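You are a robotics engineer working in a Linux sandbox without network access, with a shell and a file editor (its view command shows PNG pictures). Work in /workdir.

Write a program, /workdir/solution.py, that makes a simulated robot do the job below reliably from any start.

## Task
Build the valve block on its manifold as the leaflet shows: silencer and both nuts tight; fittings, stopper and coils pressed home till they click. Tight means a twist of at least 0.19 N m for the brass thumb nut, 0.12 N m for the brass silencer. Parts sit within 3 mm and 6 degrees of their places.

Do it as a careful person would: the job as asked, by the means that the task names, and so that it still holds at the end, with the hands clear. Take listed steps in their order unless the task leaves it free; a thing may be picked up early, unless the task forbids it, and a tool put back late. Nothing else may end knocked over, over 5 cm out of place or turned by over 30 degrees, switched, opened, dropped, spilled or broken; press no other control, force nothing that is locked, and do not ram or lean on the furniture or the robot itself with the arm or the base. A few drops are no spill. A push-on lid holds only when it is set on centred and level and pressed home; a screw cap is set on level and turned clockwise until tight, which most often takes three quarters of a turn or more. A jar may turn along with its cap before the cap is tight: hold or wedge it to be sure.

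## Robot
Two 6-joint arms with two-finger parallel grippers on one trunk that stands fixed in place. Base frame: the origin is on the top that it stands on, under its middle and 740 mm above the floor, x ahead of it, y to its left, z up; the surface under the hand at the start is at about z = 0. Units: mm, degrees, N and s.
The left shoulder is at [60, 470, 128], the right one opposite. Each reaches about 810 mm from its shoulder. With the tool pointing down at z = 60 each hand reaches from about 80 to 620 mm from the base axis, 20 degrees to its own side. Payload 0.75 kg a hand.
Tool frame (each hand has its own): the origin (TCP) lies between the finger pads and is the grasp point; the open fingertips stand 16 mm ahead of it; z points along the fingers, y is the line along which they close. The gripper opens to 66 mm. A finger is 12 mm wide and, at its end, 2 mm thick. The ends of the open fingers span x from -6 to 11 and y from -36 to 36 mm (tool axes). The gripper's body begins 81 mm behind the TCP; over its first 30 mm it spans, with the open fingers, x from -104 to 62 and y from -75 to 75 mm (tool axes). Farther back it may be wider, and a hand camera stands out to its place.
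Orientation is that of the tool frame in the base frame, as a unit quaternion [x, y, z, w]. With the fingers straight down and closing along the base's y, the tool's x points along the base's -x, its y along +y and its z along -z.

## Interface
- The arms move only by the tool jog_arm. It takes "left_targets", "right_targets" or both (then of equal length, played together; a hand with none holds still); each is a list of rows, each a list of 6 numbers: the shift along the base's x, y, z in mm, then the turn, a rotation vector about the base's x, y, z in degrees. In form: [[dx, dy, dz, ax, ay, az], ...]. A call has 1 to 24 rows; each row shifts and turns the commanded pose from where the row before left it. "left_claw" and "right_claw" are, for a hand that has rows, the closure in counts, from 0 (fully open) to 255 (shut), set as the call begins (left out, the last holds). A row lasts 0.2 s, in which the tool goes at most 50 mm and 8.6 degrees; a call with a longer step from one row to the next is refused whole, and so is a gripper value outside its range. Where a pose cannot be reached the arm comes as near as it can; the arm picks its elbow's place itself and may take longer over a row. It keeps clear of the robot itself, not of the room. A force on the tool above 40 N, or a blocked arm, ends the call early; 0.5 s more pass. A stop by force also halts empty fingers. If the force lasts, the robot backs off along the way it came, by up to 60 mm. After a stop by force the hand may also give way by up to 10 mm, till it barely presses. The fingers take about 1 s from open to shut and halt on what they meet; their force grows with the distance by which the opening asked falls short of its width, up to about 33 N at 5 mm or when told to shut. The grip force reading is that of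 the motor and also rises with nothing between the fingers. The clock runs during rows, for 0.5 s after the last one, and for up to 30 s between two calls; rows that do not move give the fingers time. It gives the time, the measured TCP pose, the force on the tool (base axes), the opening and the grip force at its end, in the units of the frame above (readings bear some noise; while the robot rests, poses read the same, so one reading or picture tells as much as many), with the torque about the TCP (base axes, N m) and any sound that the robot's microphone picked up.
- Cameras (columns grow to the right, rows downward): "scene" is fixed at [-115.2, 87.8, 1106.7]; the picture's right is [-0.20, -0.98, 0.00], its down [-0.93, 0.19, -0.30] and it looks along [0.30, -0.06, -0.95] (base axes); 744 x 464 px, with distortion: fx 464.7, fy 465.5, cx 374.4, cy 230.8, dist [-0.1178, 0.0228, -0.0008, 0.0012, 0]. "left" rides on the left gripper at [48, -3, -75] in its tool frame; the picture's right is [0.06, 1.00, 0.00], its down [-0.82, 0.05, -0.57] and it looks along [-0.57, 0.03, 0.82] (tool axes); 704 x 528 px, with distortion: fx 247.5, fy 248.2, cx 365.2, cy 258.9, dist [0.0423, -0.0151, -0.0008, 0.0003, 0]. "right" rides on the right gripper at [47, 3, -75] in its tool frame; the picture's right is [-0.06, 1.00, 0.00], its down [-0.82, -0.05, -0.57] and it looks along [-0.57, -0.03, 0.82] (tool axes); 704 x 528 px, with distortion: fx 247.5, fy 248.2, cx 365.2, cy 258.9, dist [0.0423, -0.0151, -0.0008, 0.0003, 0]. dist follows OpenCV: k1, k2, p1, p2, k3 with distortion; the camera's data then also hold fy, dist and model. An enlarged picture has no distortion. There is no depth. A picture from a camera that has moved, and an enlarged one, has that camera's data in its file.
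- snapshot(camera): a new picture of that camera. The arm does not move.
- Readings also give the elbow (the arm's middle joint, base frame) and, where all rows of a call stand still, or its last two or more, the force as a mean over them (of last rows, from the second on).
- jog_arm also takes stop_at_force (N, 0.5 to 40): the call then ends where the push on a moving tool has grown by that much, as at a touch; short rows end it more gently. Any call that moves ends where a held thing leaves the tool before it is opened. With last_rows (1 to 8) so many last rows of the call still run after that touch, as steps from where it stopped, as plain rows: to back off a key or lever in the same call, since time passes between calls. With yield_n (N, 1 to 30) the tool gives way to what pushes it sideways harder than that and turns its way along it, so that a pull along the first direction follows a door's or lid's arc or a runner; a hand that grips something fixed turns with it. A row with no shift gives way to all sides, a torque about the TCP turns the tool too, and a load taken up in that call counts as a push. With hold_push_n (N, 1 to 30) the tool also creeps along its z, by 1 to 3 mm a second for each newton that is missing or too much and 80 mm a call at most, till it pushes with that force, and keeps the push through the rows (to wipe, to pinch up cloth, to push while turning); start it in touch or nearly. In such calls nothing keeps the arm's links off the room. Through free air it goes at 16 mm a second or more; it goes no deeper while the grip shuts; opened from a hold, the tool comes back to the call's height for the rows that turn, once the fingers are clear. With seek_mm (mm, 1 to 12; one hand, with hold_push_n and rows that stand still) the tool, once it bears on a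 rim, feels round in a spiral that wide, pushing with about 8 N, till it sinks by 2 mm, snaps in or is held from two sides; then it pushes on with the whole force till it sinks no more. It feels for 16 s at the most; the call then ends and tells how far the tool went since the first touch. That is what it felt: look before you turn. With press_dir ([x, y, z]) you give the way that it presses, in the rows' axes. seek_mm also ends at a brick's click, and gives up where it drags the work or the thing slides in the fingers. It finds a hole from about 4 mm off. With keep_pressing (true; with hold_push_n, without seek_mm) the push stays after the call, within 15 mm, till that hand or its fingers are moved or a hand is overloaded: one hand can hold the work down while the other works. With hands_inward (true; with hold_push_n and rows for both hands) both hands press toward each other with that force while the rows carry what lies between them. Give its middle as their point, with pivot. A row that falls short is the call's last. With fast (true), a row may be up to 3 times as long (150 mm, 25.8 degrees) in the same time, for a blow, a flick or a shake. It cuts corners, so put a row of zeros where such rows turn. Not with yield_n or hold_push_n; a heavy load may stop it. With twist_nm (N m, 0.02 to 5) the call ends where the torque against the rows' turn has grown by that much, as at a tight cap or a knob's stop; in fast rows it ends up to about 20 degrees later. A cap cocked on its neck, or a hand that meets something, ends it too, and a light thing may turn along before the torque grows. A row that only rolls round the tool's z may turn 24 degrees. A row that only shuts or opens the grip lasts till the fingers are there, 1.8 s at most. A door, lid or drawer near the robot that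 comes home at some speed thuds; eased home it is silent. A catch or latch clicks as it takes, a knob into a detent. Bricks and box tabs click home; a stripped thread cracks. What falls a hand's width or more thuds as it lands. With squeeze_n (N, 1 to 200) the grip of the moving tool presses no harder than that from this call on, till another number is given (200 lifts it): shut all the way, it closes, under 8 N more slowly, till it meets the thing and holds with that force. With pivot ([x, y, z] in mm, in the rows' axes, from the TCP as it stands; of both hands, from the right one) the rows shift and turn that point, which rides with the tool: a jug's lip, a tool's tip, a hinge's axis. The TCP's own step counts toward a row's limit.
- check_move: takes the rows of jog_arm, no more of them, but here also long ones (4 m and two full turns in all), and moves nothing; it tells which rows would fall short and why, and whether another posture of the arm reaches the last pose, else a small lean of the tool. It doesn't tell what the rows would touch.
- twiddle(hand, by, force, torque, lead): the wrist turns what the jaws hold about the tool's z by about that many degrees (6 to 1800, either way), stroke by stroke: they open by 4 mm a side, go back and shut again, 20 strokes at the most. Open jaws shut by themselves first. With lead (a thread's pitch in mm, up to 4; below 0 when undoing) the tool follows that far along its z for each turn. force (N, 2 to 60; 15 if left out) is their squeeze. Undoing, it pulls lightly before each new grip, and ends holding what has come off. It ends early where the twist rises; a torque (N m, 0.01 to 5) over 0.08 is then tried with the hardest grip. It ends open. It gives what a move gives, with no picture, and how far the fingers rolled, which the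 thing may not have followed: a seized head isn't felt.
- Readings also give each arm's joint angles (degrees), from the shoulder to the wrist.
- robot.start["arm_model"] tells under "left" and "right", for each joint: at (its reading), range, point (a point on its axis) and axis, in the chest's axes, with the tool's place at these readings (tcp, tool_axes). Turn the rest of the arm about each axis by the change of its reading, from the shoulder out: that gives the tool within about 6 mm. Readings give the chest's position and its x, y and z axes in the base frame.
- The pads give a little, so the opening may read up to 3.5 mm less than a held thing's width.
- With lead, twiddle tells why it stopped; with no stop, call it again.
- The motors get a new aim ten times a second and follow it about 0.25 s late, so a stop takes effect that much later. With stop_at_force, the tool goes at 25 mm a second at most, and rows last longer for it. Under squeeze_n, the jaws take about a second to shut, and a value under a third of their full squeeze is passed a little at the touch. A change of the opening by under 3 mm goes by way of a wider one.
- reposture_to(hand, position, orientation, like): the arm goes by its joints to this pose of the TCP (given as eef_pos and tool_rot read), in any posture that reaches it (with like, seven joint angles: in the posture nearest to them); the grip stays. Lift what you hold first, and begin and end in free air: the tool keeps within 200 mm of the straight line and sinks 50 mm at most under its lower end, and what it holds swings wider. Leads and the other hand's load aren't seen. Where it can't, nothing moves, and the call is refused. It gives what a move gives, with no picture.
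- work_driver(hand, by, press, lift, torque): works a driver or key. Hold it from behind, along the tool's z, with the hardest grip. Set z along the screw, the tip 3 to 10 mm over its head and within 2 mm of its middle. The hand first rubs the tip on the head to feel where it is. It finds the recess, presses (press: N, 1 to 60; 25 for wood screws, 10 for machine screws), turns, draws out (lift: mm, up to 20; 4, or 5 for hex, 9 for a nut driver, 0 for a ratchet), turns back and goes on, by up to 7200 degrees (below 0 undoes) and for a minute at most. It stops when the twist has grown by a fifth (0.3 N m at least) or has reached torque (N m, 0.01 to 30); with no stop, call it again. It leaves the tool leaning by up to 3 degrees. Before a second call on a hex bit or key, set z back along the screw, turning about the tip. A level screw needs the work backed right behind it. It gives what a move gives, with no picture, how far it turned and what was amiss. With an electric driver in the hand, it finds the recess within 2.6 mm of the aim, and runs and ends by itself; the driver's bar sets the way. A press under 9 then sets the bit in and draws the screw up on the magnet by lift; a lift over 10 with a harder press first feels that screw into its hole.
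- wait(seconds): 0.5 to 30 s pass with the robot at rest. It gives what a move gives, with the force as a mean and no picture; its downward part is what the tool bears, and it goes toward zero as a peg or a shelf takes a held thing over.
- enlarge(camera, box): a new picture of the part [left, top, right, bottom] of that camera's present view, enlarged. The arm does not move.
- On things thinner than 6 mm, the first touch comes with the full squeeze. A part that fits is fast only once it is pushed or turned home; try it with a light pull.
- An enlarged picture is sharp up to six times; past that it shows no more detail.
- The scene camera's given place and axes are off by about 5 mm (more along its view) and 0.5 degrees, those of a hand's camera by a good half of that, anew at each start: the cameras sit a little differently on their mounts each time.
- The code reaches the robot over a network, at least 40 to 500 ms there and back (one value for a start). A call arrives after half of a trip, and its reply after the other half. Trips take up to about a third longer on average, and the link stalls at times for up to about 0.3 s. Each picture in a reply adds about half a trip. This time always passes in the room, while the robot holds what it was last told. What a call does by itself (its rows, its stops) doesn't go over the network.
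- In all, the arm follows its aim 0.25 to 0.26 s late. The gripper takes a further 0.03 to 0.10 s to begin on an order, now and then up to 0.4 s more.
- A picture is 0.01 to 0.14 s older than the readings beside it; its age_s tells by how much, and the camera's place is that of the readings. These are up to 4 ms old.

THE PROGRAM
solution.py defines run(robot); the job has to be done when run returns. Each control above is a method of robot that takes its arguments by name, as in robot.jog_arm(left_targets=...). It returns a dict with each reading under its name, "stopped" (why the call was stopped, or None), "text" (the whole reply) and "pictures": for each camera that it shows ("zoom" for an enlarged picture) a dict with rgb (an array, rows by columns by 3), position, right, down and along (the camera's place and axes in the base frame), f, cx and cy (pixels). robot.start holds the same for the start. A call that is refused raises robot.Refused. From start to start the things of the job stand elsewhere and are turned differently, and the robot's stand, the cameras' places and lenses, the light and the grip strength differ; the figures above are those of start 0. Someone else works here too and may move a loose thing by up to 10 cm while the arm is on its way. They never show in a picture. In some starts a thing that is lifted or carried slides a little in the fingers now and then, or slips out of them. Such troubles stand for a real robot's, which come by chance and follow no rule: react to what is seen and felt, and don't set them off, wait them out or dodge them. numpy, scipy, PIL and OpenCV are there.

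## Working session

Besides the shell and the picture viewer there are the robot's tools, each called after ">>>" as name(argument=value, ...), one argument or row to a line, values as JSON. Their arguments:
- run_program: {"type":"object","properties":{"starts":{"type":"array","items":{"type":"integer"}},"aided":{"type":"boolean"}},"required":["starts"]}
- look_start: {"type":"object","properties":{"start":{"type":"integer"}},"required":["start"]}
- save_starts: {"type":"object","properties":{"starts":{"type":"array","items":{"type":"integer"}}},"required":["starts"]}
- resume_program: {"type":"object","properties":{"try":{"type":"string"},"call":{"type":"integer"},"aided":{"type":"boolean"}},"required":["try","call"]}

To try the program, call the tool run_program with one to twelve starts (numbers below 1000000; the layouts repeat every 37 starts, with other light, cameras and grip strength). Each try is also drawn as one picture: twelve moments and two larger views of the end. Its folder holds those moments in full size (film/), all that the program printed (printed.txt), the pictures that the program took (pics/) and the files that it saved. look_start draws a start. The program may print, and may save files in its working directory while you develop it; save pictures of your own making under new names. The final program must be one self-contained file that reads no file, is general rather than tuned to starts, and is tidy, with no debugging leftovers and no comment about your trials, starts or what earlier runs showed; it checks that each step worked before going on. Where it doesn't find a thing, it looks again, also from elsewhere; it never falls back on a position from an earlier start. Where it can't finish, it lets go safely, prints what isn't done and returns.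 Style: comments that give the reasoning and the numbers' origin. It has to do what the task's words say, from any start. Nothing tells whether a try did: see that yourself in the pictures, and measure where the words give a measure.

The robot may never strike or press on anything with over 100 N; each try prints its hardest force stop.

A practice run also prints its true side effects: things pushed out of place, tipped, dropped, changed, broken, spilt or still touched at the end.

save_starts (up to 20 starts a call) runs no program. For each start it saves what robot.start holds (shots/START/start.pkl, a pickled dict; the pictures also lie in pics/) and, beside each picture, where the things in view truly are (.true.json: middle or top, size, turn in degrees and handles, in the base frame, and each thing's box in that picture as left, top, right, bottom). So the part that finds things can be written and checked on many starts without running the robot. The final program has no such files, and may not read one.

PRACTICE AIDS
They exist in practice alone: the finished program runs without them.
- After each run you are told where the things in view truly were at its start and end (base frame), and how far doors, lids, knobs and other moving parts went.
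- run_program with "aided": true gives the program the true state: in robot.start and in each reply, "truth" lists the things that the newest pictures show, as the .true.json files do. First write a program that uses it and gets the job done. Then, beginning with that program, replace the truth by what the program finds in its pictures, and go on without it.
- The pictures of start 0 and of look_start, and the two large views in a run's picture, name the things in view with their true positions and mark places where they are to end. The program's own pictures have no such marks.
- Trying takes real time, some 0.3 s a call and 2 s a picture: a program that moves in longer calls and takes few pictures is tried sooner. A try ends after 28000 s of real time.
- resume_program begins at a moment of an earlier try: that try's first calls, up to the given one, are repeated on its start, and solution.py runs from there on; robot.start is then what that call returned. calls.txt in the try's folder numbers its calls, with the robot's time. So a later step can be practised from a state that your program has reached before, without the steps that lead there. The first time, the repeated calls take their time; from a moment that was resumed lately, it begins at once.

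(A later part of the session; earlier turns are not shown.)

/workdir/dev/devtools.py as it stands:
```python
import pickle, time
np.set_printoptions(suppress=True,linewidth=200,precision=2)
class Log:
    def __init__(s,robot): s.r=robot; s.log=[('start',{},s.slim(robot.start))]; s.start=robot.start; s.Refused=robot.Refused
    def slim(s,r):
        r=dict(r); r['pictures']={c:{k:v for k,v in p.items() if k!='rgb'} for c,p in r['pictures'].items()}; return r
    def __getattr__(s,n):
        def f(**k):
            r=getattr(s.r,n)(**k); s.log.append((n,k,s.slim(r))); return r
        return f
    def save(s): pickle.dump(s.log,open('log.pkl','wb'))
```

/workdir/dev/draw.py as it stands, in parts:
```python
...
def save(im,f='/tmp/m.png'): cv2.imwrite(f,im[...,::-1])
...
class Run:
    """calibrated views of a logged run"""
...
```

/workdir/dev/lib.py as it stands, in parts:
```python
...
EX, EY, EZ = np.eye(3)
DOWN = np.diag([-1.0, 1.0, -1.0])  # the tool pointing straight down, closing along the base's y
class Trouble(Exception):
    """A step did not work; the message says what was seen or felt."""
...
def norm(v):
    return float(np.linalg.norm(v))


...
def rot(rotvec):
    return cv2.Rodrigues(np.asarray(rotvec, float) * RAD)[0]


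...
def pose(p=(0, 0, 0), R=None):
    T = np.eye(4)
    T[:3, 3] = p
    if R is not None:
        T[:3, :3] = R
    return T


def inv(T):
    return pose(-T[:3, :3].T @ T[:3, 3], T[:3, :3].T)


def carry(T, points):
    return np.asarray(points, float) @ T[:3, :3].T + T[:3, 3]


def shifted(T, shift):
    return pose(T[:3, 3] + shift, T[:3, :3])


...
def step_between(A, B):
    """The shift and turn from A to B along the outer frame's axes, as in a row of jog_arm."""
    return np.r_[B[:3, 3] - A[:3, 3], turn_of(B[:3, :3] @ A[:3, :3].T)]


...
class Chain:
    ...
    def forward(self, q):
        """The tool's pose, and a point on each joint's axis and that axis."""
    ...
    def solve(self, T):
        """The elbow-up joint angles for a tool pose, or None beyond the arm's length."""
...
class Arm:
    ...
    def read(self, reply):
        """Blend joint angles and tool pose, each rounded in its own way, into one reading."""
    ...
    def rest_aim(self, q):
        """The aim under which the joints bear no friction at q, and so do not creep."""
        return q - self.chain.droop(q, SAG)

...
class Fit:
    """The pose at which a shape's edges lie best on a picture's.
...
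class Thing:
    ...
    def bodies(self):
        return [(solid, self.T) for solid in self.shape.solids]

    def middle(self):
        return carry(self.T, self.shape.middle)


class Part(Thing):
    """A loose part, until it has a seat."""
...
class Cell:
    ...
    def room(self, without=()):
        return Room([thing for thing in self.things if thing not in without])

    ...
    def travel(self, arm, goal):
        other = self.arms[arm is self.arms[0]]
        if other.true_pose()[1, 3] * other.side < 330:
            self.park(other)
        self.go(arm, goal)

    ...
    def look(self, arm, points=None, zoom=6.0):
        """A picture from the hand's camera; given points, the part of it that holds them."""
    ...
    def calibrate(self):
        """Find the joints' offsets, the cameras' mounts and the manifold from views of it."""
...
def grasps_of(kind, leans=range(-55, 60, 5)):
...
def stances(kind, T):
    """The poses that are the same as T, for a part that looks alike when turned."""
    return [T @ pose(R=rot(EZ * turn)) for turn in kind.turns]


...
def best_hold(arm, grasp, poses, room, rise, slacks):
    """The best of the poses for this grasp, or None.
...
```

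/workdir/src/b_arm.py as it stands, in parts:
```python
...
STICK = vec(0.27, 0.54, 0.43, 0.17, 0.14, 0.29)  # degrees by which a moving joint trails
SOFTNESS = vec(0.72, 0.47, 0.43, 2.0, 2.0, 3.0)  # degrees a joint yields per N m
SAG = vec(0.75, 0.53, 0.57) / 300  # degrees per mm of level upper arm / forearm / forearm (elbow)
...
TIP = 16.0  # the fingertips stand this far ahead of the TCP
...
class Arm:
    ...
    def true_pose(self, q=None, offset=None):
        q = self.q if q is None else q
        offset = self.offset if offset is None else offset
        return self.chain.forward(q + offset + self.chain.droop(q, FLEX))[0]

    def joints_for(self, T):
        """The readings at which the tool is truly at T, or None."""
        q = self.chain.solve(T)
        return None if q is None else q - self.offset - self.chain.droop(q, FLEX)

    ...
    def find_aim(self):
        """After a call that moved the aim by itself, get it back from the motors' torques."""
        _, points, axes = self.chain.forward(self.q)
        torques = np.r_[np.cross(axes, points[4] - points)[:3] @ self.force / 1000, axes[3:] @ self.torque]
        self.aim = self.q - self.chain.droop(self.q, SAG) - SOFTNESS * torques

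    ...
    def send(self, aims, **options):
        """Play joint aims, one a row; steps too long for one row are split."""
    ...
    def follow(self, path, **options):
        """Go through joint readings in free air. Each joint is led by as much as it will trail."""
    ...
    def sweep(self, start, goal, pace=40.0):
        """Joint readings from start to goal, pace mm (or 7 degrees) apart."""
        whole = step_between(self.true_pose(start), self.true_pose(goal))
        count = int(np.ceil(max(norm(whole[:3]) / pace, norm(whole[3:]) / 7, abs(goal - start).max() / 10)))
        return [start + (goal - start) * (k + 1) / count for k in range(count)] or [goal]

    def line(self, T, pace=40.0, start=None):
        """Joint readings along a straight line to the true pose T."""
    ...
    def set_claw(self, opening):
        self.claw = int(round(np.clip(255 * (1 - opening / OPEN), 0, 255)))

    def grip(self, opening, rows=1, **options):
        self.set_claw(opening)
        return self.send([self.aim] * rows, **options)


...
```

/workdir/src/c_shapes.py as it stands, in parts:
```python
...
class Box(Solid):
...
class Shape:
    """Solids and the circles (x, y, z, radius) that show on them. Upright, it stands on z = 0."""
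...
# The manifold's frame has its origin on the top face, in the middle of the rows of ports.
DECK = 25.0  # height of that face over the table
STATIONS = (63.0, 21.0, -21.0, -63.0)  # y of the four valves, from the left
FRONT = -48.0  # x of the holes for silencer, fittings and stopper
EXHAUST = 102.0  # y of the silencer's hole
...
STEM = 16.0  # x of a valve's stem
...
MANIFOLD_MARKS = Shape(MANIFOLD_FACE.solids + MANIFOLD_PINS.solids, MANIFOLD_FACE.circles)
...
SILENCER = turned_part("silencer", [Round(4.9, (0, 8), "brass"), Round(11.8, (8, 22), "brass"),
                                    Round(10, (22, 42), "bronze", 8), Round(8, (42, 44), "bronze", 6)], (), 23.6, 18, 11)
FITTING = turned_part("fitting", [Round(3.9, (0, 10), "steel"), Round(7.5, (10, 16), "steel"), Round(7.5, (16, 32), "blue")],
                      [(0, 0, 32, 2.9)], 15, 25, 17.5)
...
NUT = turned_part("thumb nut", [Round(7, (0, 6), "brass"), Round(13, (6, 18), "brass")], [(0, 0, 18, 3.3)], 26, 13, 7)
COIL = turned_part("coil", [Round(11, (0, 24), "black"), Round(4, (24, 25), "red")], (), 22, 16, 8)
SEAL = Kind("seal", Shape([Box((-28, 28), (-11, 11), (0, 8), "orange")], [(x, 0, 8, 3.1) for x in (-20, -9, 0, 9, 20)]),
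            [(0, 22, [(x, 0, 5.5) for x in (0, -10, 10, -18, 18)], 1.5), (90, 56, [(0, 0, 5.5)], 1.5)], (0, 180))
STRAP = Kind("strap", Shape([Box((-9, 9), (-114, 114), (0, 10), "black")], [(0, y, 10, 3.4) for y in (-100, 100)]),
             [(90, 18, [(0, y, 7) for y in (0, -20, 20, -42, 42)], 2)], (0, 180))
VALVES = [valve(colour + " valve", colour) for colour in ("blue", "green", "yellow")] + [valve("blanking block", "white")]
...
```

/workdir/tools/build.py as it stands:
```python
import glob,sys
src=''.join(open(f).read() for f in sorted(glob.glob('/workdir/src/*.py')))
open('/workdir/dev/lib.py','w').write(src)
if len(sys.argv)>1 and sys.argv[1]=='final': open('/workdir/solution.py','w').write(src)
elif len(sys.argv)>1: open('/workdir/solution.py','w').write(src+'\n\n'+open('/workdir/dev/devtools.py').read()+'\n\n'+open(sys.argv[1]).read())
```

View /workdir/start0/pics/000_scene.png

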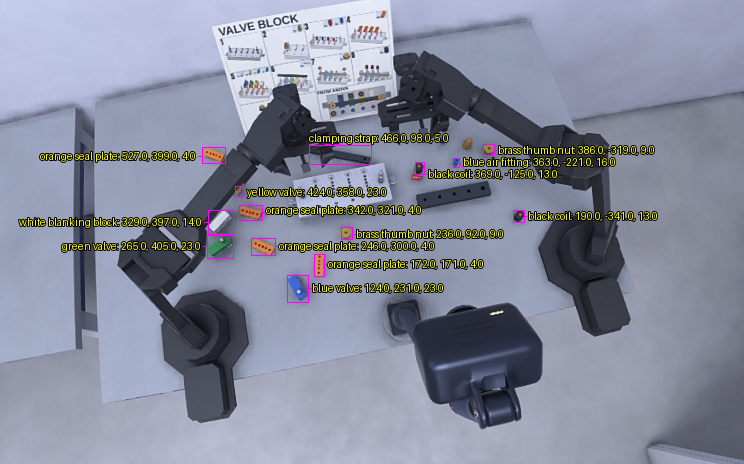

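```bash
cd /workdir && ls runs runs/012_start0 runs/012_start0/film && cat runs/012_start0/printed.txt | cut -c1-260 | head -150; cat dev/x2.py
```

```text
runs:
003_start0
004_start0
005_start0
006_start0
006_start1
006_start2
007_start0
008_start0
008_start14
008_start31
008_start5
009_start0
010_start0
011_start0
011_start5
012_start0

runs/012_start0:
cal.pkl
calls.txt
film
film.png
log.pkl
pics
printed.txt
solution.py

runs/012_start0/film:
00_0s.png
01_22s.png
02_50s.png
03_69s.png
04_92s.png
05_109s.png
06_141s.png
07_168s.png
08_198s.png
09_238s.png
10_295s.png
11_334s.png
== fitting right cost 4.3 lean -5 w 15 gaps 7.0 7.0 cpu 0.4 [-0.78  0.   33.97] call 35
fit 145 0.91 [-0.99  0.6   0.08 -0.22 -0.08  0.  ]
at [ 0.48  0.34 -0.09  0.24 -0.01  0.05]
grip 13.2 33.4 77.6
in hand 149 0.79 [ 0.28 -1.22 -0.34 -0.05 -0.09 -0.01] 13.2 [ 1.76 -0.61 17.62]
manifold 216 0.78 [ 1.06  0.3   1.04  0.05 -0.52 -0.06]
hover [ 0.3   0.68 15.55  0.14  0.13 -0.06]
drop [-0.57  1.05  8.92 -0.09  0.52 -0.08] entry 10 [-1.8 -4.7  5.5] []
wiggle [ 0.61  1.6   8.71 -0.1   0.32 -0.08] [-0.5  0.3  6.4] []
 press 5 [ 0.65  1.67  8.61 -0.03  0.41 -0.14] [ -5.  -10.6  11.4] 13.2 []
 press 10 [ 0.27  0.99  6.77 -0.05  0.7  -0.23] [ 5.   9.6 25.4] 13.2 []
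 press 15 [ 0.16  0.72  6.64 -0.03  1.06 -0.37] [-3.8 -9.4 30.5] 13.1 []
 press 20 [-0.14  0.03  7.23 -0.07  1.43 -0.54] [ -5.1 -11.3  -1.1] 13.1 ['stops so far: 1, the hardest at 40 N', 'stopped in row 2 (right hand): the force on the tool passed its limit at 40 N (the readings are from after the stop); the commanded pose is now t
 press 25 [-0.12 -0.37  7.12  0.1   1.96 -0.75] [-4.4 -9.4 -1.2] 13.1 ['stops so far: 2, the hardest at 44 N', 'stopped in row 4 (right hand): the force on the tool passed its limit at 44 N (the readings are from after the stop); the commanded pose is now the 
 press 30 [-0.18 -1.06  6.84  0.22  2.37 -1.05] [-3.7 -7.4  0.3] 13.1 ['stops so far: 3, the hardest at 44 N', 'stopped in row 4 (right hand): the force on the tool passed its limit at 42 N (the readings are from after the stop); the commanded pose is now the 
relax [ 0.02 -0.67  6.87  0.43  2.41 -1.09] [1.1 2.  0. ]
seated 177 0.14 [-0.25 -2.91 -1.33 -0.14 -0.18 -0.  ] t 104.4
== silencer right cost 25.8 lean -35 w 23 gaps 7.0 2.9 cpu 0.5 [-7.46  0.   28.65] call 58
fit 309 0.73 [-2.19  1.75  1.03  0.04  0.21 -0.  ]
at [-0.72  0.55  0.39  0.17  0.14  0.33]
grip 22.6 32.6 113.8
in hand 228 0.8 [ 1.61  1.17 -0.47  1.09  0.22 -1.71] 22.6 [-0.38 -0.39  9.33]
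manifold 233 0.75 [ 1.89  0.07 -0.3  -0.04 -0.14  0.01]
hover [ 1.97  0.35 13.3   0.1  -0.32  0.06]
 trim [ 0.21  0.32  9.75  0.23  0.3  -0.21]
drop [ 0.62 -0.52  3.25 -0.19  0.41 -0.2 ] entry 8 [-0.2  0.3  3.9] ['stops so far: 3, the hardest at 44 N']
down [ 0.54 -0.41  3.28 -0.1   0.42 -0.15] [ -4.6 -11.3   0.3] ['stops so far: 3, the hardest at 44 N']
 press 5 [ 0.57 -0.43  3.3   0.14  0.32 -0.17] [-1.9 -1.7  9.5] 22.6 ['stops so far: 3, the hardest at 44 N']
relax [ 0.65 -0.38  3.27  0.15  0.23 -0.16] [0.2 1.9 1.2]
seated 333 0.8 [0.13 0.29 3.85 0.2  0.05 0.  ] t 135.7
== seal left cost 11.6 lean 0 w 22 gaps 7.0 2.5 cpu 0.7 [ 0.   0.  18.5] call 78
fit 235 0.99 [-0.58  0.51 -0.47 -0.   -0.16 -0.43]
at [-0.39 -0.59 -0.55 -0.09  0.16 -0.03]
grip 20.9 32.9 153.7
in hand 359 0.97 [ 0.17  0.33 -0.17  0.32  0.14 -0.15] 20.9 [ 0.76  0.27 13.77]
manifold 113 0.7 [-0.14  0.52  1.35 -0.01  0.03  0.05]
hover [ 0.04  0.5  20.27  0.16 -0.06 -0.11]
 trim [ 0.84 -0.89 20.16 -0.14 -0.29  0.09]
 trim [ 0.73 -0.74 20.25 -0.15 -0.24  0.11]
drop [0.16 0.5  9.83 0.73 0.35 0.05] entry 16 [-1.5  1.4  1.9] ['stops so far: 3, the hardest at 44 N']
down [0.36 0.68 0.66 0.81 0.32 0.02] [-2.2  2.9  0.6] ['stops so far: 3, the hardest at 44 N']
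 press 5 [ 0.31  0.38 -1.08  0.83  0.26 -0.07] [ 1.4 -1.  12.7] 20.9 ['stops so far: 3, the hardest at 44 N']
relax [ 0.44  0.08 -1.09  0.77  0.19 -0.09] [ 2.2 -2.2  0.9]
seated 348 0.91 [ 0.68 -0.63 -1.27 -0.32 -0.33 -0.07] t 178.2
== green valve left cost 2.5 lean 0 w 22 gaps 7.0 7.0 cpu 0.1 [ 0.  0. 30.] call 101
fit 288 0.79 [ 1.11  0.22 -0.52 -0.05  0.14  0.1 ]
at [ 0.96 -1.09 -0.14 -0.19  0.22  0.08]
grip 21.3 33.3 186.7
in hand 415 0.76 [ 0.32  0.69  0.11  0.59  1.63 -0.32] 21.3 [1.56 0.3  6.93]
manifold 144 0.8 [-0.32  0.23  1.15  0.14  0.01  0.09]
hover [ 2.15 -0.52 11.74 -0.06 -0.31 -0.17]
 trim [ 0.64 -0.38 11.85 -0.02  0.06  0.13]
drop [-0.3   0.83  0.68  0.93  0.72  0.06] entry 8 [-2.   2.3  1.1] ['stops so far: 3, the hardest at 44 N']
down [ 0.12  0.78 -0.35  0.88  0.57  0.03] [ 2.2 -2.4 -0.3] ['stops so far: 3, the hardest at 44 N']
 press 5 [ 0.73  0.84 -1.74  0.75  0.44  0.05] [-3.   1.9 11. ] 21.3 ['stops so far: 3, the hardest at 44 N']
relax [ 0.85  0.52 -1.65  0.78  0.47  0.04] [ 3.1 -4.1  2.4]
seated 468 0.78 [ 0.96  0.15 -1.72 -0.34  0.67  0.1 ] t 205.7
== thumb nut left cost 1.1 lean 0 w 26 gaps 7.0 7.0 cpu 0.3 [ 0.  0. 23.] call 120
fit 125 0.94 [ 0.49  0.54 -0.46  0.18  0.   -0.  ]
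at [ 0.64  0.35  0.36  0.02  0.1  -0.  ]
grip 24.5 32.8 214.5
in hand 126 0.9 [0.39 1.54 0.42 0.18 0.26 0.03] 24.5 [ 1.13  0.26 14.57]
manifold 265 0.72 [-0.78  0.54  0.74 -0.4  -0.41  0.11]
hover [ 2.44  0.34 18.09  0.01 -0.09  0.03]
 trim [ 0.37 -0.73 18.3  -0.25  0.48 -0.04]
 trim [ 0.23  0.23 18.31 -0.04  0.54 -0.08]
 trim [-0.23 -0.12 18.39 -0.15  0.66 -0.22]
 trim [ 0.33 -0.87 18.22 -0.32  0.54 -0.16]
drop [ 0.67 -1.04 14.11  0.05  0.94 -0.14] entry 14 [-6.5  5.5  9.9] ['stops so far: 3, the hardest at 44 N']
wiggle [ 2.88 -3.34 13.66 -0.3   0.67 -0.23] [-3.4  1.7  6.8] ['stops so far: 3, the hardest at 44 N']
 press 5 [ 2.88 -3.34 13.66 -0.3   0.67 -0.23] [-0.8  0.5 12.9] 24.5 ['stops so far: 3, the hardest at 44 N']
relax [ 2.7  -3.07 13.79 -0.23  0.74 -0.23] [ 0.9 -1.2 -0.2]
twiddle 6.099999999999994 [  4.48  -4.51  13.78   0.04  -0.37 -60.09] [-44.83 -65.19  84.21  -0.3   69.68  64.06] 38.8 ['stops so far: 3, the hardest at 44 N', 'fingers rolled: 60.0', 'strokes: 1']
twiddle 3.5999999999999943 [  4.99  -4.21  13.46   0.18  -0.48 -60.13] [-44.83 -65.19  84.28  -0.14  69.55  64.04] 0.0 ['stops so far: 3, the hardest at 44 N', 'fingers rolled: 0.0', 'strokes: 0', 'stopped: the jaws are shut, and hold nothing']
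twiddle 2.0 [  4.87  -4.09  13.35   0.18  -0.48 -60.13] [-44.83 -65.21  84.33  -0.14  69.52  64.04] 0.0 ['stops so far: 3, the hardest at 44 N', 'fingers rolled: 0.0', 'strokes: 0', 'stopped: the jaws are shut, and hold nothing']
seated 163 0.23 [-1.38  0.32 -0.2   0.33 -0.09 -0.  ] t 255.9
== coil right cost 13.7 lean -25 w 22 gaps 7.0 6.8 cpu 0.4 [-4.21  0.   25.04] call 145
fit 190 0.73 [-0.83  1.38  0.51 -0.05  0.51 -0.  ]
at [ 0.58 -0.53  0.48 -0.01 -0.11 -0.13]
grip 21.1 33.3 270.2
in hand 148 0.61 [ 0.93 -1.2  -0.82 -0.28  4.36  0.31] 21.2 [ 2.4  -0.59 12.89]
manifold 276 0.75 [ 0.89 -0.23  0.44  0.01 -0.04  0.06]
hover [ 0.14 -1.72 13.72 -0.88  0.39 -0.26]
 trim [-0.41 -0.21 13.98 -0.42  0.54 -0.3 ]
drop [-0.03  0.13 13.97 -0.31  0.46 -0.3 ] entry 18 [-0.5  0.1  1.1] ['stops so far: 3, the hardest at 44 N']
down [ 1.59  1.53  7.27  0.31 -0.04 -0.33] [4.3 7.6 4.1] ['stops so far: 3, the hardest at 44 N']
 press 5 [ 0.24 -1.61 -0.45 -0.52  0.61 -0.64] [ 3.7  6.9 10.1] 20.9 ['heard: snap', 'stops so far: 3, the hardest at 44 N']
 press 10 [ 0.23 -1.93 -0.63 -0.49  0.83 -0.8 ] [ 4.   7.  20.5] 20.9 ['stops so far: 3, the hardest at 44 N']
 press 15 [-1.03 -4.33 -6.95 -0.93  1.86 -1.25] [ 2.1  2.6 25.2] 20.9 ['stops so far: 3, the hardest at 44 N']
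 press 20 [-1.41 -4.59 -7.02 -0.61  2.64 -1.83] [1.2 2.  2.7] 20.9 ['heard: pop', 'stops so far: 4, the hardest at 44 N', 'stopped in row 2 (right hand): the force on the tool passed its limit at 40 N (the readings are from after the stop); the commanded pose 
 press 25 [-1.93 -4.65 -7.09 -0.1   3.41 -2.33] [2.4 5.  1.8] 20.9 ['stops so far: 5, the hardest at 44 N', 'stopped in row 4 (right hand): the force on the tool passed its limit at 43 N (the readings are from after the stop); the commanded pose is now the mea
 press 30 [-2.77 -6.45 -7.36  0.24  4.82 -3.34] [1.2 1.  3.1] 20.7 ['stops so far: 6, the hardest at 50 N', 'stopped in row 5 (right hand): the force on the tool passed its limit at 50 N (the readings are from after the stop); the commanded pose is now the mea
relax [-3.03 -8.26 -6.07 -0.2   5.06 -3.4 ] [-3.2 -3.7 -3.9]
seated 165 0.75 [ 0.74  0.38 -0.57 -0.18  1.04  0.  ] t 296.5
== seal left cost 15.8 lean 0 w 56 gaps 4.6 2.5 cpu 0.6 [ 0.   0.  18.5] call 170
fit 280 1.0 [-0.08  0.78 -0.43  0.12  0.01 -0.49]
at [-0.22  0.29 -0.44  0.04 -0.01  0.11]
grip 55.3 33.0 311.4
in hand 461 0.92 [ 0.15  0.51 -0.13 -0.18 -0.41  0.05] 55.3 [-0.29  0.28 14.04]
manifold 86 0.73 [ 0.17  0.36  0.82 -0.05  0.12  0.12]
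hover [ 0.42  0.32 19.76 -0.07 -0.05 -0.02]
 trim [ 0.75 -0.73 19.79 -0.36 -0.08 -0.05]
drop [ 1.51 -1.21 16.26 -0.11  0.05 -0.04] entry 16 [-3.2  3.6  9.7] ['stops so far: 6, the hardest at 50 N']
wiggle [ 4.52 -4.25 16.37 -0.65 -0.33 -0.16] [ 0.9 -0.5  9.1] ['stops so far: 6, the hardest at 50 N']
 press 5 [ 4.47 -4.18 16.13 -0.67 -0.22 -0.08] [-2.4  3.1 13.1] 55.3 ['stops so far: 6, the hardest at 50 N']
relax [ 4.42 -4.18 16.15 -0.68 -0.1  -0.1 ] [-4.   3.4 -0.6]
seated 371 0.18 [ 0.03 -1.53 -1.79  0.31  0.3  -0.34] t 334.2
def run(robot):
    robot=Log(robot)
    try: body(robot)
    finally: robot.save()
def body(robot):
    c=Cell(robot);t=time.process_time();truth=robot.start['truth']
    c.things.append(Thing('board',Shape([Box((520,700),(-260,260),(0,300))],spacing=15),np.eye(4)))
    c.calibrate()
    print('cpu',time.process_time()-t,'sim',c.arms[1].reply['time'],len(c.sightings),c.manifold.T[:3,3],heading(c.manifold.T[:3,0]))
    for a in c.arms: print(a.offset,change_between(a.given_mount,a.mount))
    pickle.dump(dict(s=[(a.hand,)+tuple(r) for a,*r in c.sightings],M=c.manifold.T,arms={a.hand:(a.offset,a.mount) for a in c.arms}),open('cal.pkl','wb'))
    # survey
    for a in c.arms[::-1]:
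        S=a.chain.shoulder*(1,1,0)
        for r,hs in ((500,(-100,-72,-45,-15,12)),(370,(10,-30,-65,-100)),(230,(-105,-50,5))):
            for h in hs:
                q=c.viewpoint(a,S+rot(EZ*h*a.side)@EX*r,340)
                if q is None: print('none',r,h);continue
                c.travel(a,q);c.look(a)
    print('cpu',time.process_time()-t,'sim',c.arms[0].reply['time'])
```

```bash
cd /workdir && python3 tools/build.py && cat > dev/e18.py <<'E'
from draw import *
import matplotlib; matplotlib.use('Agg')
E
python3 -c "import matplotlib" ; cat > dev/e18.py <<'E'
from draw import *
R=Run('012_start0')
for n,k,r in R.log:
    if r.get('stopped'): print([l for l in r['text'].split('\n') if 'stopped' in l])
data=[]
for h in ('left','right'):
    a=R.A[h];C=a.chain.forward(a.aim)[0];ok=True
    for i,(n,k,r) in enumerate(R.log[1:],1):
        if n=='jog_arm' and h+'_targets' in k:
            for row in k[h+'_targets']: C=pose(C[:3,3]+row[:3],rot(row[3:])@C[:3,:3])
            a.read(r)
            if r['stopped']: break
            aim=a.chain.solve(C);_,points,axes=a.chain.forward(a.q)
            tq=np.r_[np.cross(axes,points[4]-points)[:3]@a.force/1000,axes[3:]@a.torque]
            data.append(np.r_[i,h=='left',aim-a.rest_aim(a.q),tq])
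        if n=='twiddle' and k['hand']==h: break
D=np.array(data);print(D)
E
cd dev && python3 e18.py | cut -c1-330
```

```text
['stopped in row 2 (right hand): the force on the tool passed its limit at 40 N (the readings are from after the stop); the commanded pose is now the measured one']
['stopped in row 4 (right hand): the force on the tool passed its limit at 44 N (the readings are from after the stop); the commanded pose is now the measured one']
['stopped in row 4 (right hand): the force on the tool passed its limit at 42 N (the readings are from after the stop); the commanded pose is now the measured one']
['stopped: the jaws are shut, and hold nothing']
['stopped: the jaws are shut, and hold nothing']
['stopped in row 2 (right hand): the force on the tool passed its limit at 40 N (the readings are from after the stop); the commanded pose is now the measured one']
['stopped in row 4 (right hand): the force on the tool passed its limit at 43 N (the readings are from after the stop); the commanded pose is now the measured one']
['stopped in row 5 (right hand): the force on the tool passed its limit at 50 N (the readings are from after the stop); the commanded pose is now the measured one']
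[[ 2.    1.   -0.01 ...  0.05 -0.05 -0.03]
 [ 4.    1.    0.   ...  0.09  0.02  0.03]
 [ 6.    1.   -0.01 ...  0.07 -0.11 -0.02]
 ...
 [47.    0.   -0.13 ...  0.04 -0.04  0.01]
 [48.    0.   -0.14 ...  0.14  0.15  0.08]
 [49.    0.   -0.1  ...  0.26 -0.14  0.03]]Traceback (most recent call last):
  File "<string>", line 1, in <module>
    import matplotlib
ModuleNotFoundError: No module named 'matplotlib'
```

```bash
cd /workdir/dev && sed -i 's/^D=np.array(data);print(D)/D=np.array(data);np.set_printoptions(threshold=99999);print(D[(abs(D[:,8:11]).max(1)>1.0)|(np.arange(len(D))%5==0)])/' e18.py && python3 e18.py | tail -n +9 | cut -c1-200
```

```text
[[  2.     1.    -0.01  -0.35   0.37   0.03  -0.46  -0.01  -0.28   0.01   0.19   0.05  -0.05  -0.03]
 [  6.     1.    -0.01  -0.39   0.12  -0.01   0.15  -0.07   0.15   1.11   0.01   0.07  -0.11  -0.02]
 [ 12.     1.     0.47   0.17   0.03  -0.76  -0.41   0.98  -0.08  -0.37  -0.29   0.01   0.14  -0.06]
 [ 82.     1.     0.26  -0.2    0.21  -0.43  -0.3    0.89   0.04   0.    -0.31  -0.02   0.09   0.04]
 [ 86.     1.    -0.07   0.52  -0.64  -0.08   0.01   0.01   0.32  -0.82   1.04  -0.06  -0.1    0.13]
 [ 87.     1.    -0.07   0.01   0.23   0.2   -0.29  -0.02  -0.03  -0.44   0.46   0.06  -0.06  -0.  ]
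 [ 92.     1.    -0.06   0.71  -0.02   0.18   0.11   0.07  -0.14  -1.16  -0.31   0.05   0.09   0.02]
 [ 94.     1.    -0.08   0.13  -0.     0.23  -0.27   0.07   0.06  -0.71   0.25  -0.06   0.08   0.02]
 [ 95.     1.    -0.02   1.5    0.93   0.2    0.07   0.07   0.22  -5.89  -3.71  -0.07   0.05  -0.01]
 [ 98.     1.    -0.02  -0.29  -0.09   0.14  -0.24   0.19   0.31   0.64   1.45  -0.06  -0.13   0.04]
 [ 99.     1.    -0.05  -0.3   -0.02   0.33  -0.26   0.21   0.18   0.5    0.61   0.07   0.12  -0.01]
 [106.     1.     0.19  -0.08   0.04   0.13  -0.27   0.54  -0.18   0.25  -0.04  -0.04   0.08  -0.07]
 [113.     1.    -0.04   0.05  -0.08   0.34   0.05  -0.07   0.11   0.58  -0.24  -0.07   0.09  -0.03]
 [114.     1.    -0.07   1.59   0.84   0.35   0.29  -0.05  -0.55  -5.7   -2.76  -0.17  -0.17   0.03]
 [115.     1.    -0.    -0.09   0.25   0.44  -0.26  -0.04  -0.06  -0.46  -1.2   -0.15   0.18   0.01]
 [118.     1.     0.01  -0.22  -0.2    0.36  -0.11   0.26  -0.17   0.67   0.84   0.03  -0.03  -0.05]
 [125.     1.     0.12  -0.44   0.06   0.09  -0.31   0.26  -0.39   1.15   0.76  -0.01  -0.05  -0.1 ]
 [131.     1.    -0.01  -0.18   0.33   0.18  -0.52   0.11  -0.17   0.21  -0.01  -0.01   0.09  -0.04]
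 [133.     1.    -0.02   1.23   0.5    0.11  -0.43   0.28  -0.28  -5.59  -1.98  -0.04   0.01  -0.04]
 [134.     1.    -0.04   0.94   0.83   0.18  -0.03   0.14  -0.49  -3.45  -1.58  -0.04  -0.15  -0.03]
 [136.     1.     0.01   1.32   1.31   0.06  -0.42   0.3   -0.09  -5.48  -3.57   0.02   0.03  -0.07]
 [137.     1.    -0.    -0.19   0.35   0.09  -0.51   0.29  -0.09   0.35  -0.09  -0.03   0.09  -0.  ]
 [ 21.     0.    -0.05  -0.46  -0.07   0.53   0.02  -0.42  -0.26   1.06  -0.1    0.     0.04   0.06]
 [ 25.     0.    -0.2   -0.26   0.2   -0.27   0.08   0.15   0.15   0.88  -0.37   0.04   0.13  -0.1 ]
 [ 31.     0.    -0.08   0.9   -1.21   0.31   0.54  -0.02   0.37  -1.06   0.43  -0.01  -0.08   0.04]
 [ 33.     0.    -0.2   -0.55   0.18   0.22  -0.31   0.02  -0.19   1.03   0.71  -0.04  -0.05   0.02]
 [ 35.     0.    -0.08  -0.46   0.08   0.41   0.13  -0.4   -0.11   1.13  -0.39   0.06   0.11  -0.03]
 [ 41.     0.    -0.38  -0.02   0.01   0.21  -0.32  -0.16   0.17  -0.66   0.7    0.04  -0.12  -0.09]
 [ 44.     0.    -0.23   0.94   0.39   0.01  -0.17  -0.19  -0.16  -3.78  -1.58   0.01   0.17   0.  ]
 [ 45.     0.    -0.22   0.68   0.83   0.19  -0.28  -0.2    0.33  -3.65  -1.92  -0.     0.1   -0.  ]
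 [ 47.     0.    -0.13   1.97   0.96   0.32   0.04  -0.12   0.12  -8.    -3.26   0.04  -0.04   0.01]
 [ 48.     0.    -0.14   3.16   1.68   0.29   0.17  -0.16  -0.35 -13.16  -7.78   0.14   0.15   0.08]
 [ 49.     0.    -0.1    4.38   2.97   0.3   -0.13  -0.16  -0.25 -18.7   -8.99   0.26  -0.14   0.03]]
```

```bash
cd /workdir && sed -i 's/^DECK = 25.0/DECK = 26.0/' src/c_shapes.py && sed -i 's/^SOFTNESS = vec(0.72, 0.47, 0.43, 2.0, 2.0, 3.0)/SOFTNESS = vec(0.3, 0.24, 0.29, 1.5, 1.5, 2.0)/' src/b_arm.py && cat > dev/x6.py <<'E'
import os
def run(robot):
    robot=Log(robot)
    try: body(robot)
    finally: robot.save()
NAMES={'orange seal plate':(SEAL,90),'blue valve':(VALVES[0],90),'green valve':(VALVES[1],90),'yellow valve':(VALVES[2],90),'white blanking block':(VALVES[3],90),'clamping strap':(STRAP,90),'black coil':(COIL,0),'brass thumb nut':(NUT,0),'blue air fitting':(FITTING,0)}
def extra(r): return [l for l in r['text'].split('\n') if not l.startswith(('left_','right_','chest','time','left joints','right joints','stops so'))]
def body(robot):
    V=int(os.getcwd().split('start')[-1])//37
    c=Cell(robot);truth=robot.start['truth']
    c.things.append(Thing('board',Shape([Box((545,700),(-160,300),(0,300))],spacing=15),np.eye(4)))
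    c.calibrate();L,R=c.arms;M=c.manifold.T
    pickle.dump(dict(s=[(a.hand,)+tuple(r) for a,*r in c.sightings],M=c.manifold.T,arms={a.hand:(a.offset,a.mount) for a in c.arms}),open('cal.pkl','wb'))
    P=[Part(NAMES[t['name']][0],pose((*t['centre'][:2],0),rot(EZ*(t['yaw']+90)))) for t in truth]+[Part(SILENCER,pose((408,-263,0)))]
    def near(x,y): return min(P,key=lambda p:norm(p.T[:2,3]-(x,y)))
    c.things+=P+[Thing('rack',Shape([Box((260,298),(-292,-100),(0,15))]),np.eye(4))]
    fit,sil,nut,nut2,strap,coil,coil2=near(363,-221),P[-1],near(236,92),near(386,-319),near(466,98),near(369,-125),near(190,-341)
    s1,s2,s3,green,blue=near(246,300),near(342,321),near(172,171),near(265,405),near(124,231)
    jobs=[[(fit,(FRONT,-21,-10),10,20,(1.5,0)),(sil,(FRONT,EXHAUST,-8),8,6,(0,0))],
          [(strap,(-10,0,36),24,6,(0,1.)),(nut,(-10,100,46),14,6,(1.,1.))],
          [(s1,(0,21,0),16,6,(0,2.)),(green,(0,21,8),8,6,(1.5,-1.)),(coil,(STEM,21,36),18,12,(-1.5,0)),(s2,(0,63,0),16,6,(-2.,0)),(fit,(FRONT,-21,-10),10,30,(0,-2.))]][V]
    for part,seat,entry,press,off in jobs:
        try: do(c,part,M@pose(seat),entry,press,off)
        except Trouble as e: print('TROUBLE',e)
        robot.save()
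def around(p,r): return p+np.array(list(itertools.product((-r,r),(-r,r),(-r/3,r/3))))
def do(c,part,S,entry,press,off):
    robot=c.robot;room=c.room([part]);t=time.process_time();best=None
    for a in c.arms:
        for g in grasps_of(part.kind):
            if best and g.cost+abs(g.lean)*.3>best[0]: continue
            h1=best_hold(a,g,stances(part.kind,part.T),room,45,(8,5))
            h2=h1 and best_hold(a,g,stances(part.kind,S),room,entry+25,(3,))
            if h2 and (not best or g.cost+h1.cost+h2.cost<best[0]): best=(g.cost+h1.cost+h2.cost,h1,h2)
    if not best: raise Trouble('no plan '+part.name)
    _,h1,h2=best;a=h1.arm;g=h1.grasp
    print('==',part.name,a.hand,'lean %d w %d'%(g.lean,g.width),'call',len(robot.log))
    a.set_claw(66);c.travel(a,a.joints_for(shifted(h1.tool,EZ*45)))
    v=c.look(a,around(part.middle(),45 if part.kind is not STRAP else 120));F=Fit(v,part.shape,h1.T,(2,2,1.5,.4,.4,.01 if part.kind.round else 2))
    part.T=F.T;tool=F.T@g.G;a.set_claw(h1.opening)
    a.follow(a.line(shifted(tool,EZ*8),15));a.follow(a.line(tool,4))
    a.grip(0,1)
    a.held,a.hold=part,inv(a.true_pose())@part.T
    a.follow(a.line(shifted(a.true_pose(),EZ*40),15))
    c.travel(a,a.joints_for(shifted(h2.T@inv(a.hold),EZ*(entry+25))))
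    v=c.look(a,np.vstack([around(S[:3,3]+EZ*entry,40),carry(a.true_pose()@a.hold,part.shape.corners)]));tl=a.true_pose()
    F=Fit(v,part.shape,tl@a.hold,(1.5,1.5,1.5,1,3,1.5),pivot=inv(a.hold)@pose((0,0,10)));print('in hand',round(F.support,2),F.change,a.opening)
    a.hold=inv(tl)@F.T;M=c.manifold.T
    bl=[(s,F.T) for s in part.shape.solids]+[b for p in c.things if getattr(p,'seat',None) is not None for b in p.bodies()]
    Fm=Fit(v,MANIFOLD_MARKS,M,(1.5,1.5,1.5,.3,.3,.3),bl,pose((inv(M)@S)[:3,3]));print('manifold',round(Fm.support,2),Fm.change)
    goal=Fm.T@inv(M)@h2.T;tip=a.hold[:3,3]
    a.follow(a.line(shifted(goal@inv(a.hold),EZ*(entry+3)+(*off,0)),8))
    def state(): return step_between(goal,a.true_pose()@a.hold)
    print('hover',state(),'entry',entry)
    def call(name,**k):
        t0=a.reply['time'];a.read(getattr(robot,name)(**k));a.find_aim();print(' ',name,'%.1fs'%(a.reply['time']-t0),state(),a.force,a.opening,extra(a.reply))
    down=list(a.chain.forward(a.q)[0][:3,:3]@a.true_pose()[:3,:3].T@-EZ)
    call('jog_arm',**{a.hand+'_targets':[[0]*6]*3},hold_push_n=press,seek_mm=4,press_dir=down)
    c.look(a,around(S[:3,3]+EZ*entry,35))
    if part.kind in (FITTING,COIL) and not 'heard' in a.reply['text']:
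        for f in (15,22,30):
            call('jog_arm',**{a.hand+'_targets':[[0]*6]*8},hold_push_n=f,press_dir=down)
            if 'heard' in a.reply['text']: break
    if part.kind is NUT and state()[2]<entry-1:
        for k in range(4):
            call('twiddle',hand=a.hand,by=(360,720,1800,1800)[k],lead=1.0,torque=0.25);print(a.q)
            c.look(a,around(S[:3,3]+EZ*entry,35))
            if a.reply['stopped']: break
    a.send([a.rest_aim(a.q)]*2);print('relax',state(),a.force)
    a.grip(g.width+6,2);part.T=a.true_pose()@a.hold;part.seat=S;a.held=None
    a.follow(a.line(shifted(a.true_pose(),EZ*45),12));a.grip(66,1)
    v=c.look(a,around(S[:3,3]+EZ*entry,40));F=Fit(v,part.shape,goal,(1.5,1.5,4,1,1,1));print('seated',round(F.support,2),F.change,'t',a.reply['time']);part.T=F.T
    if part.kind is SILENCER:
        a=c.arms[0];base=pose(F.T[:3,3]+EZ*(11+TIP),rot(EZ*28)@DOWN);a.set_claw(32)
        c.travel(a,a.joints_for(shifted(base,EZ*45)));a.follow(a.line(base,6));a.hold=inv(base)@F.T;goal=S
        q5=a.q[5]
        for k in range(30):
            call('twiddle',hand=a.hand,by=56,lead=1.0,torque=0.16)
            if a.reply['stopped']: break
            q=a.q.copy();q[5]=q5;a.set_claw(32);a.follow(a.sweep(a.q,q))
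            if k%6==5: c.look(a,around(S[:3,3]+EZ*entry,35))
        a.follow(a.line(shifted(a.true_pose(),EZ*45),12));a.grip(66,1)
        v=c.look(a,around(S[:3,3]+EZ*entry,40));F=Fit(v,part.shape,S,(1.5,1.5,4,1,1,1));print('seated',round(F.support,2),F.change,'t',a.reply['time'])
E
python3 tools/build.py dev/x6.py
```

```text
(no output)
```

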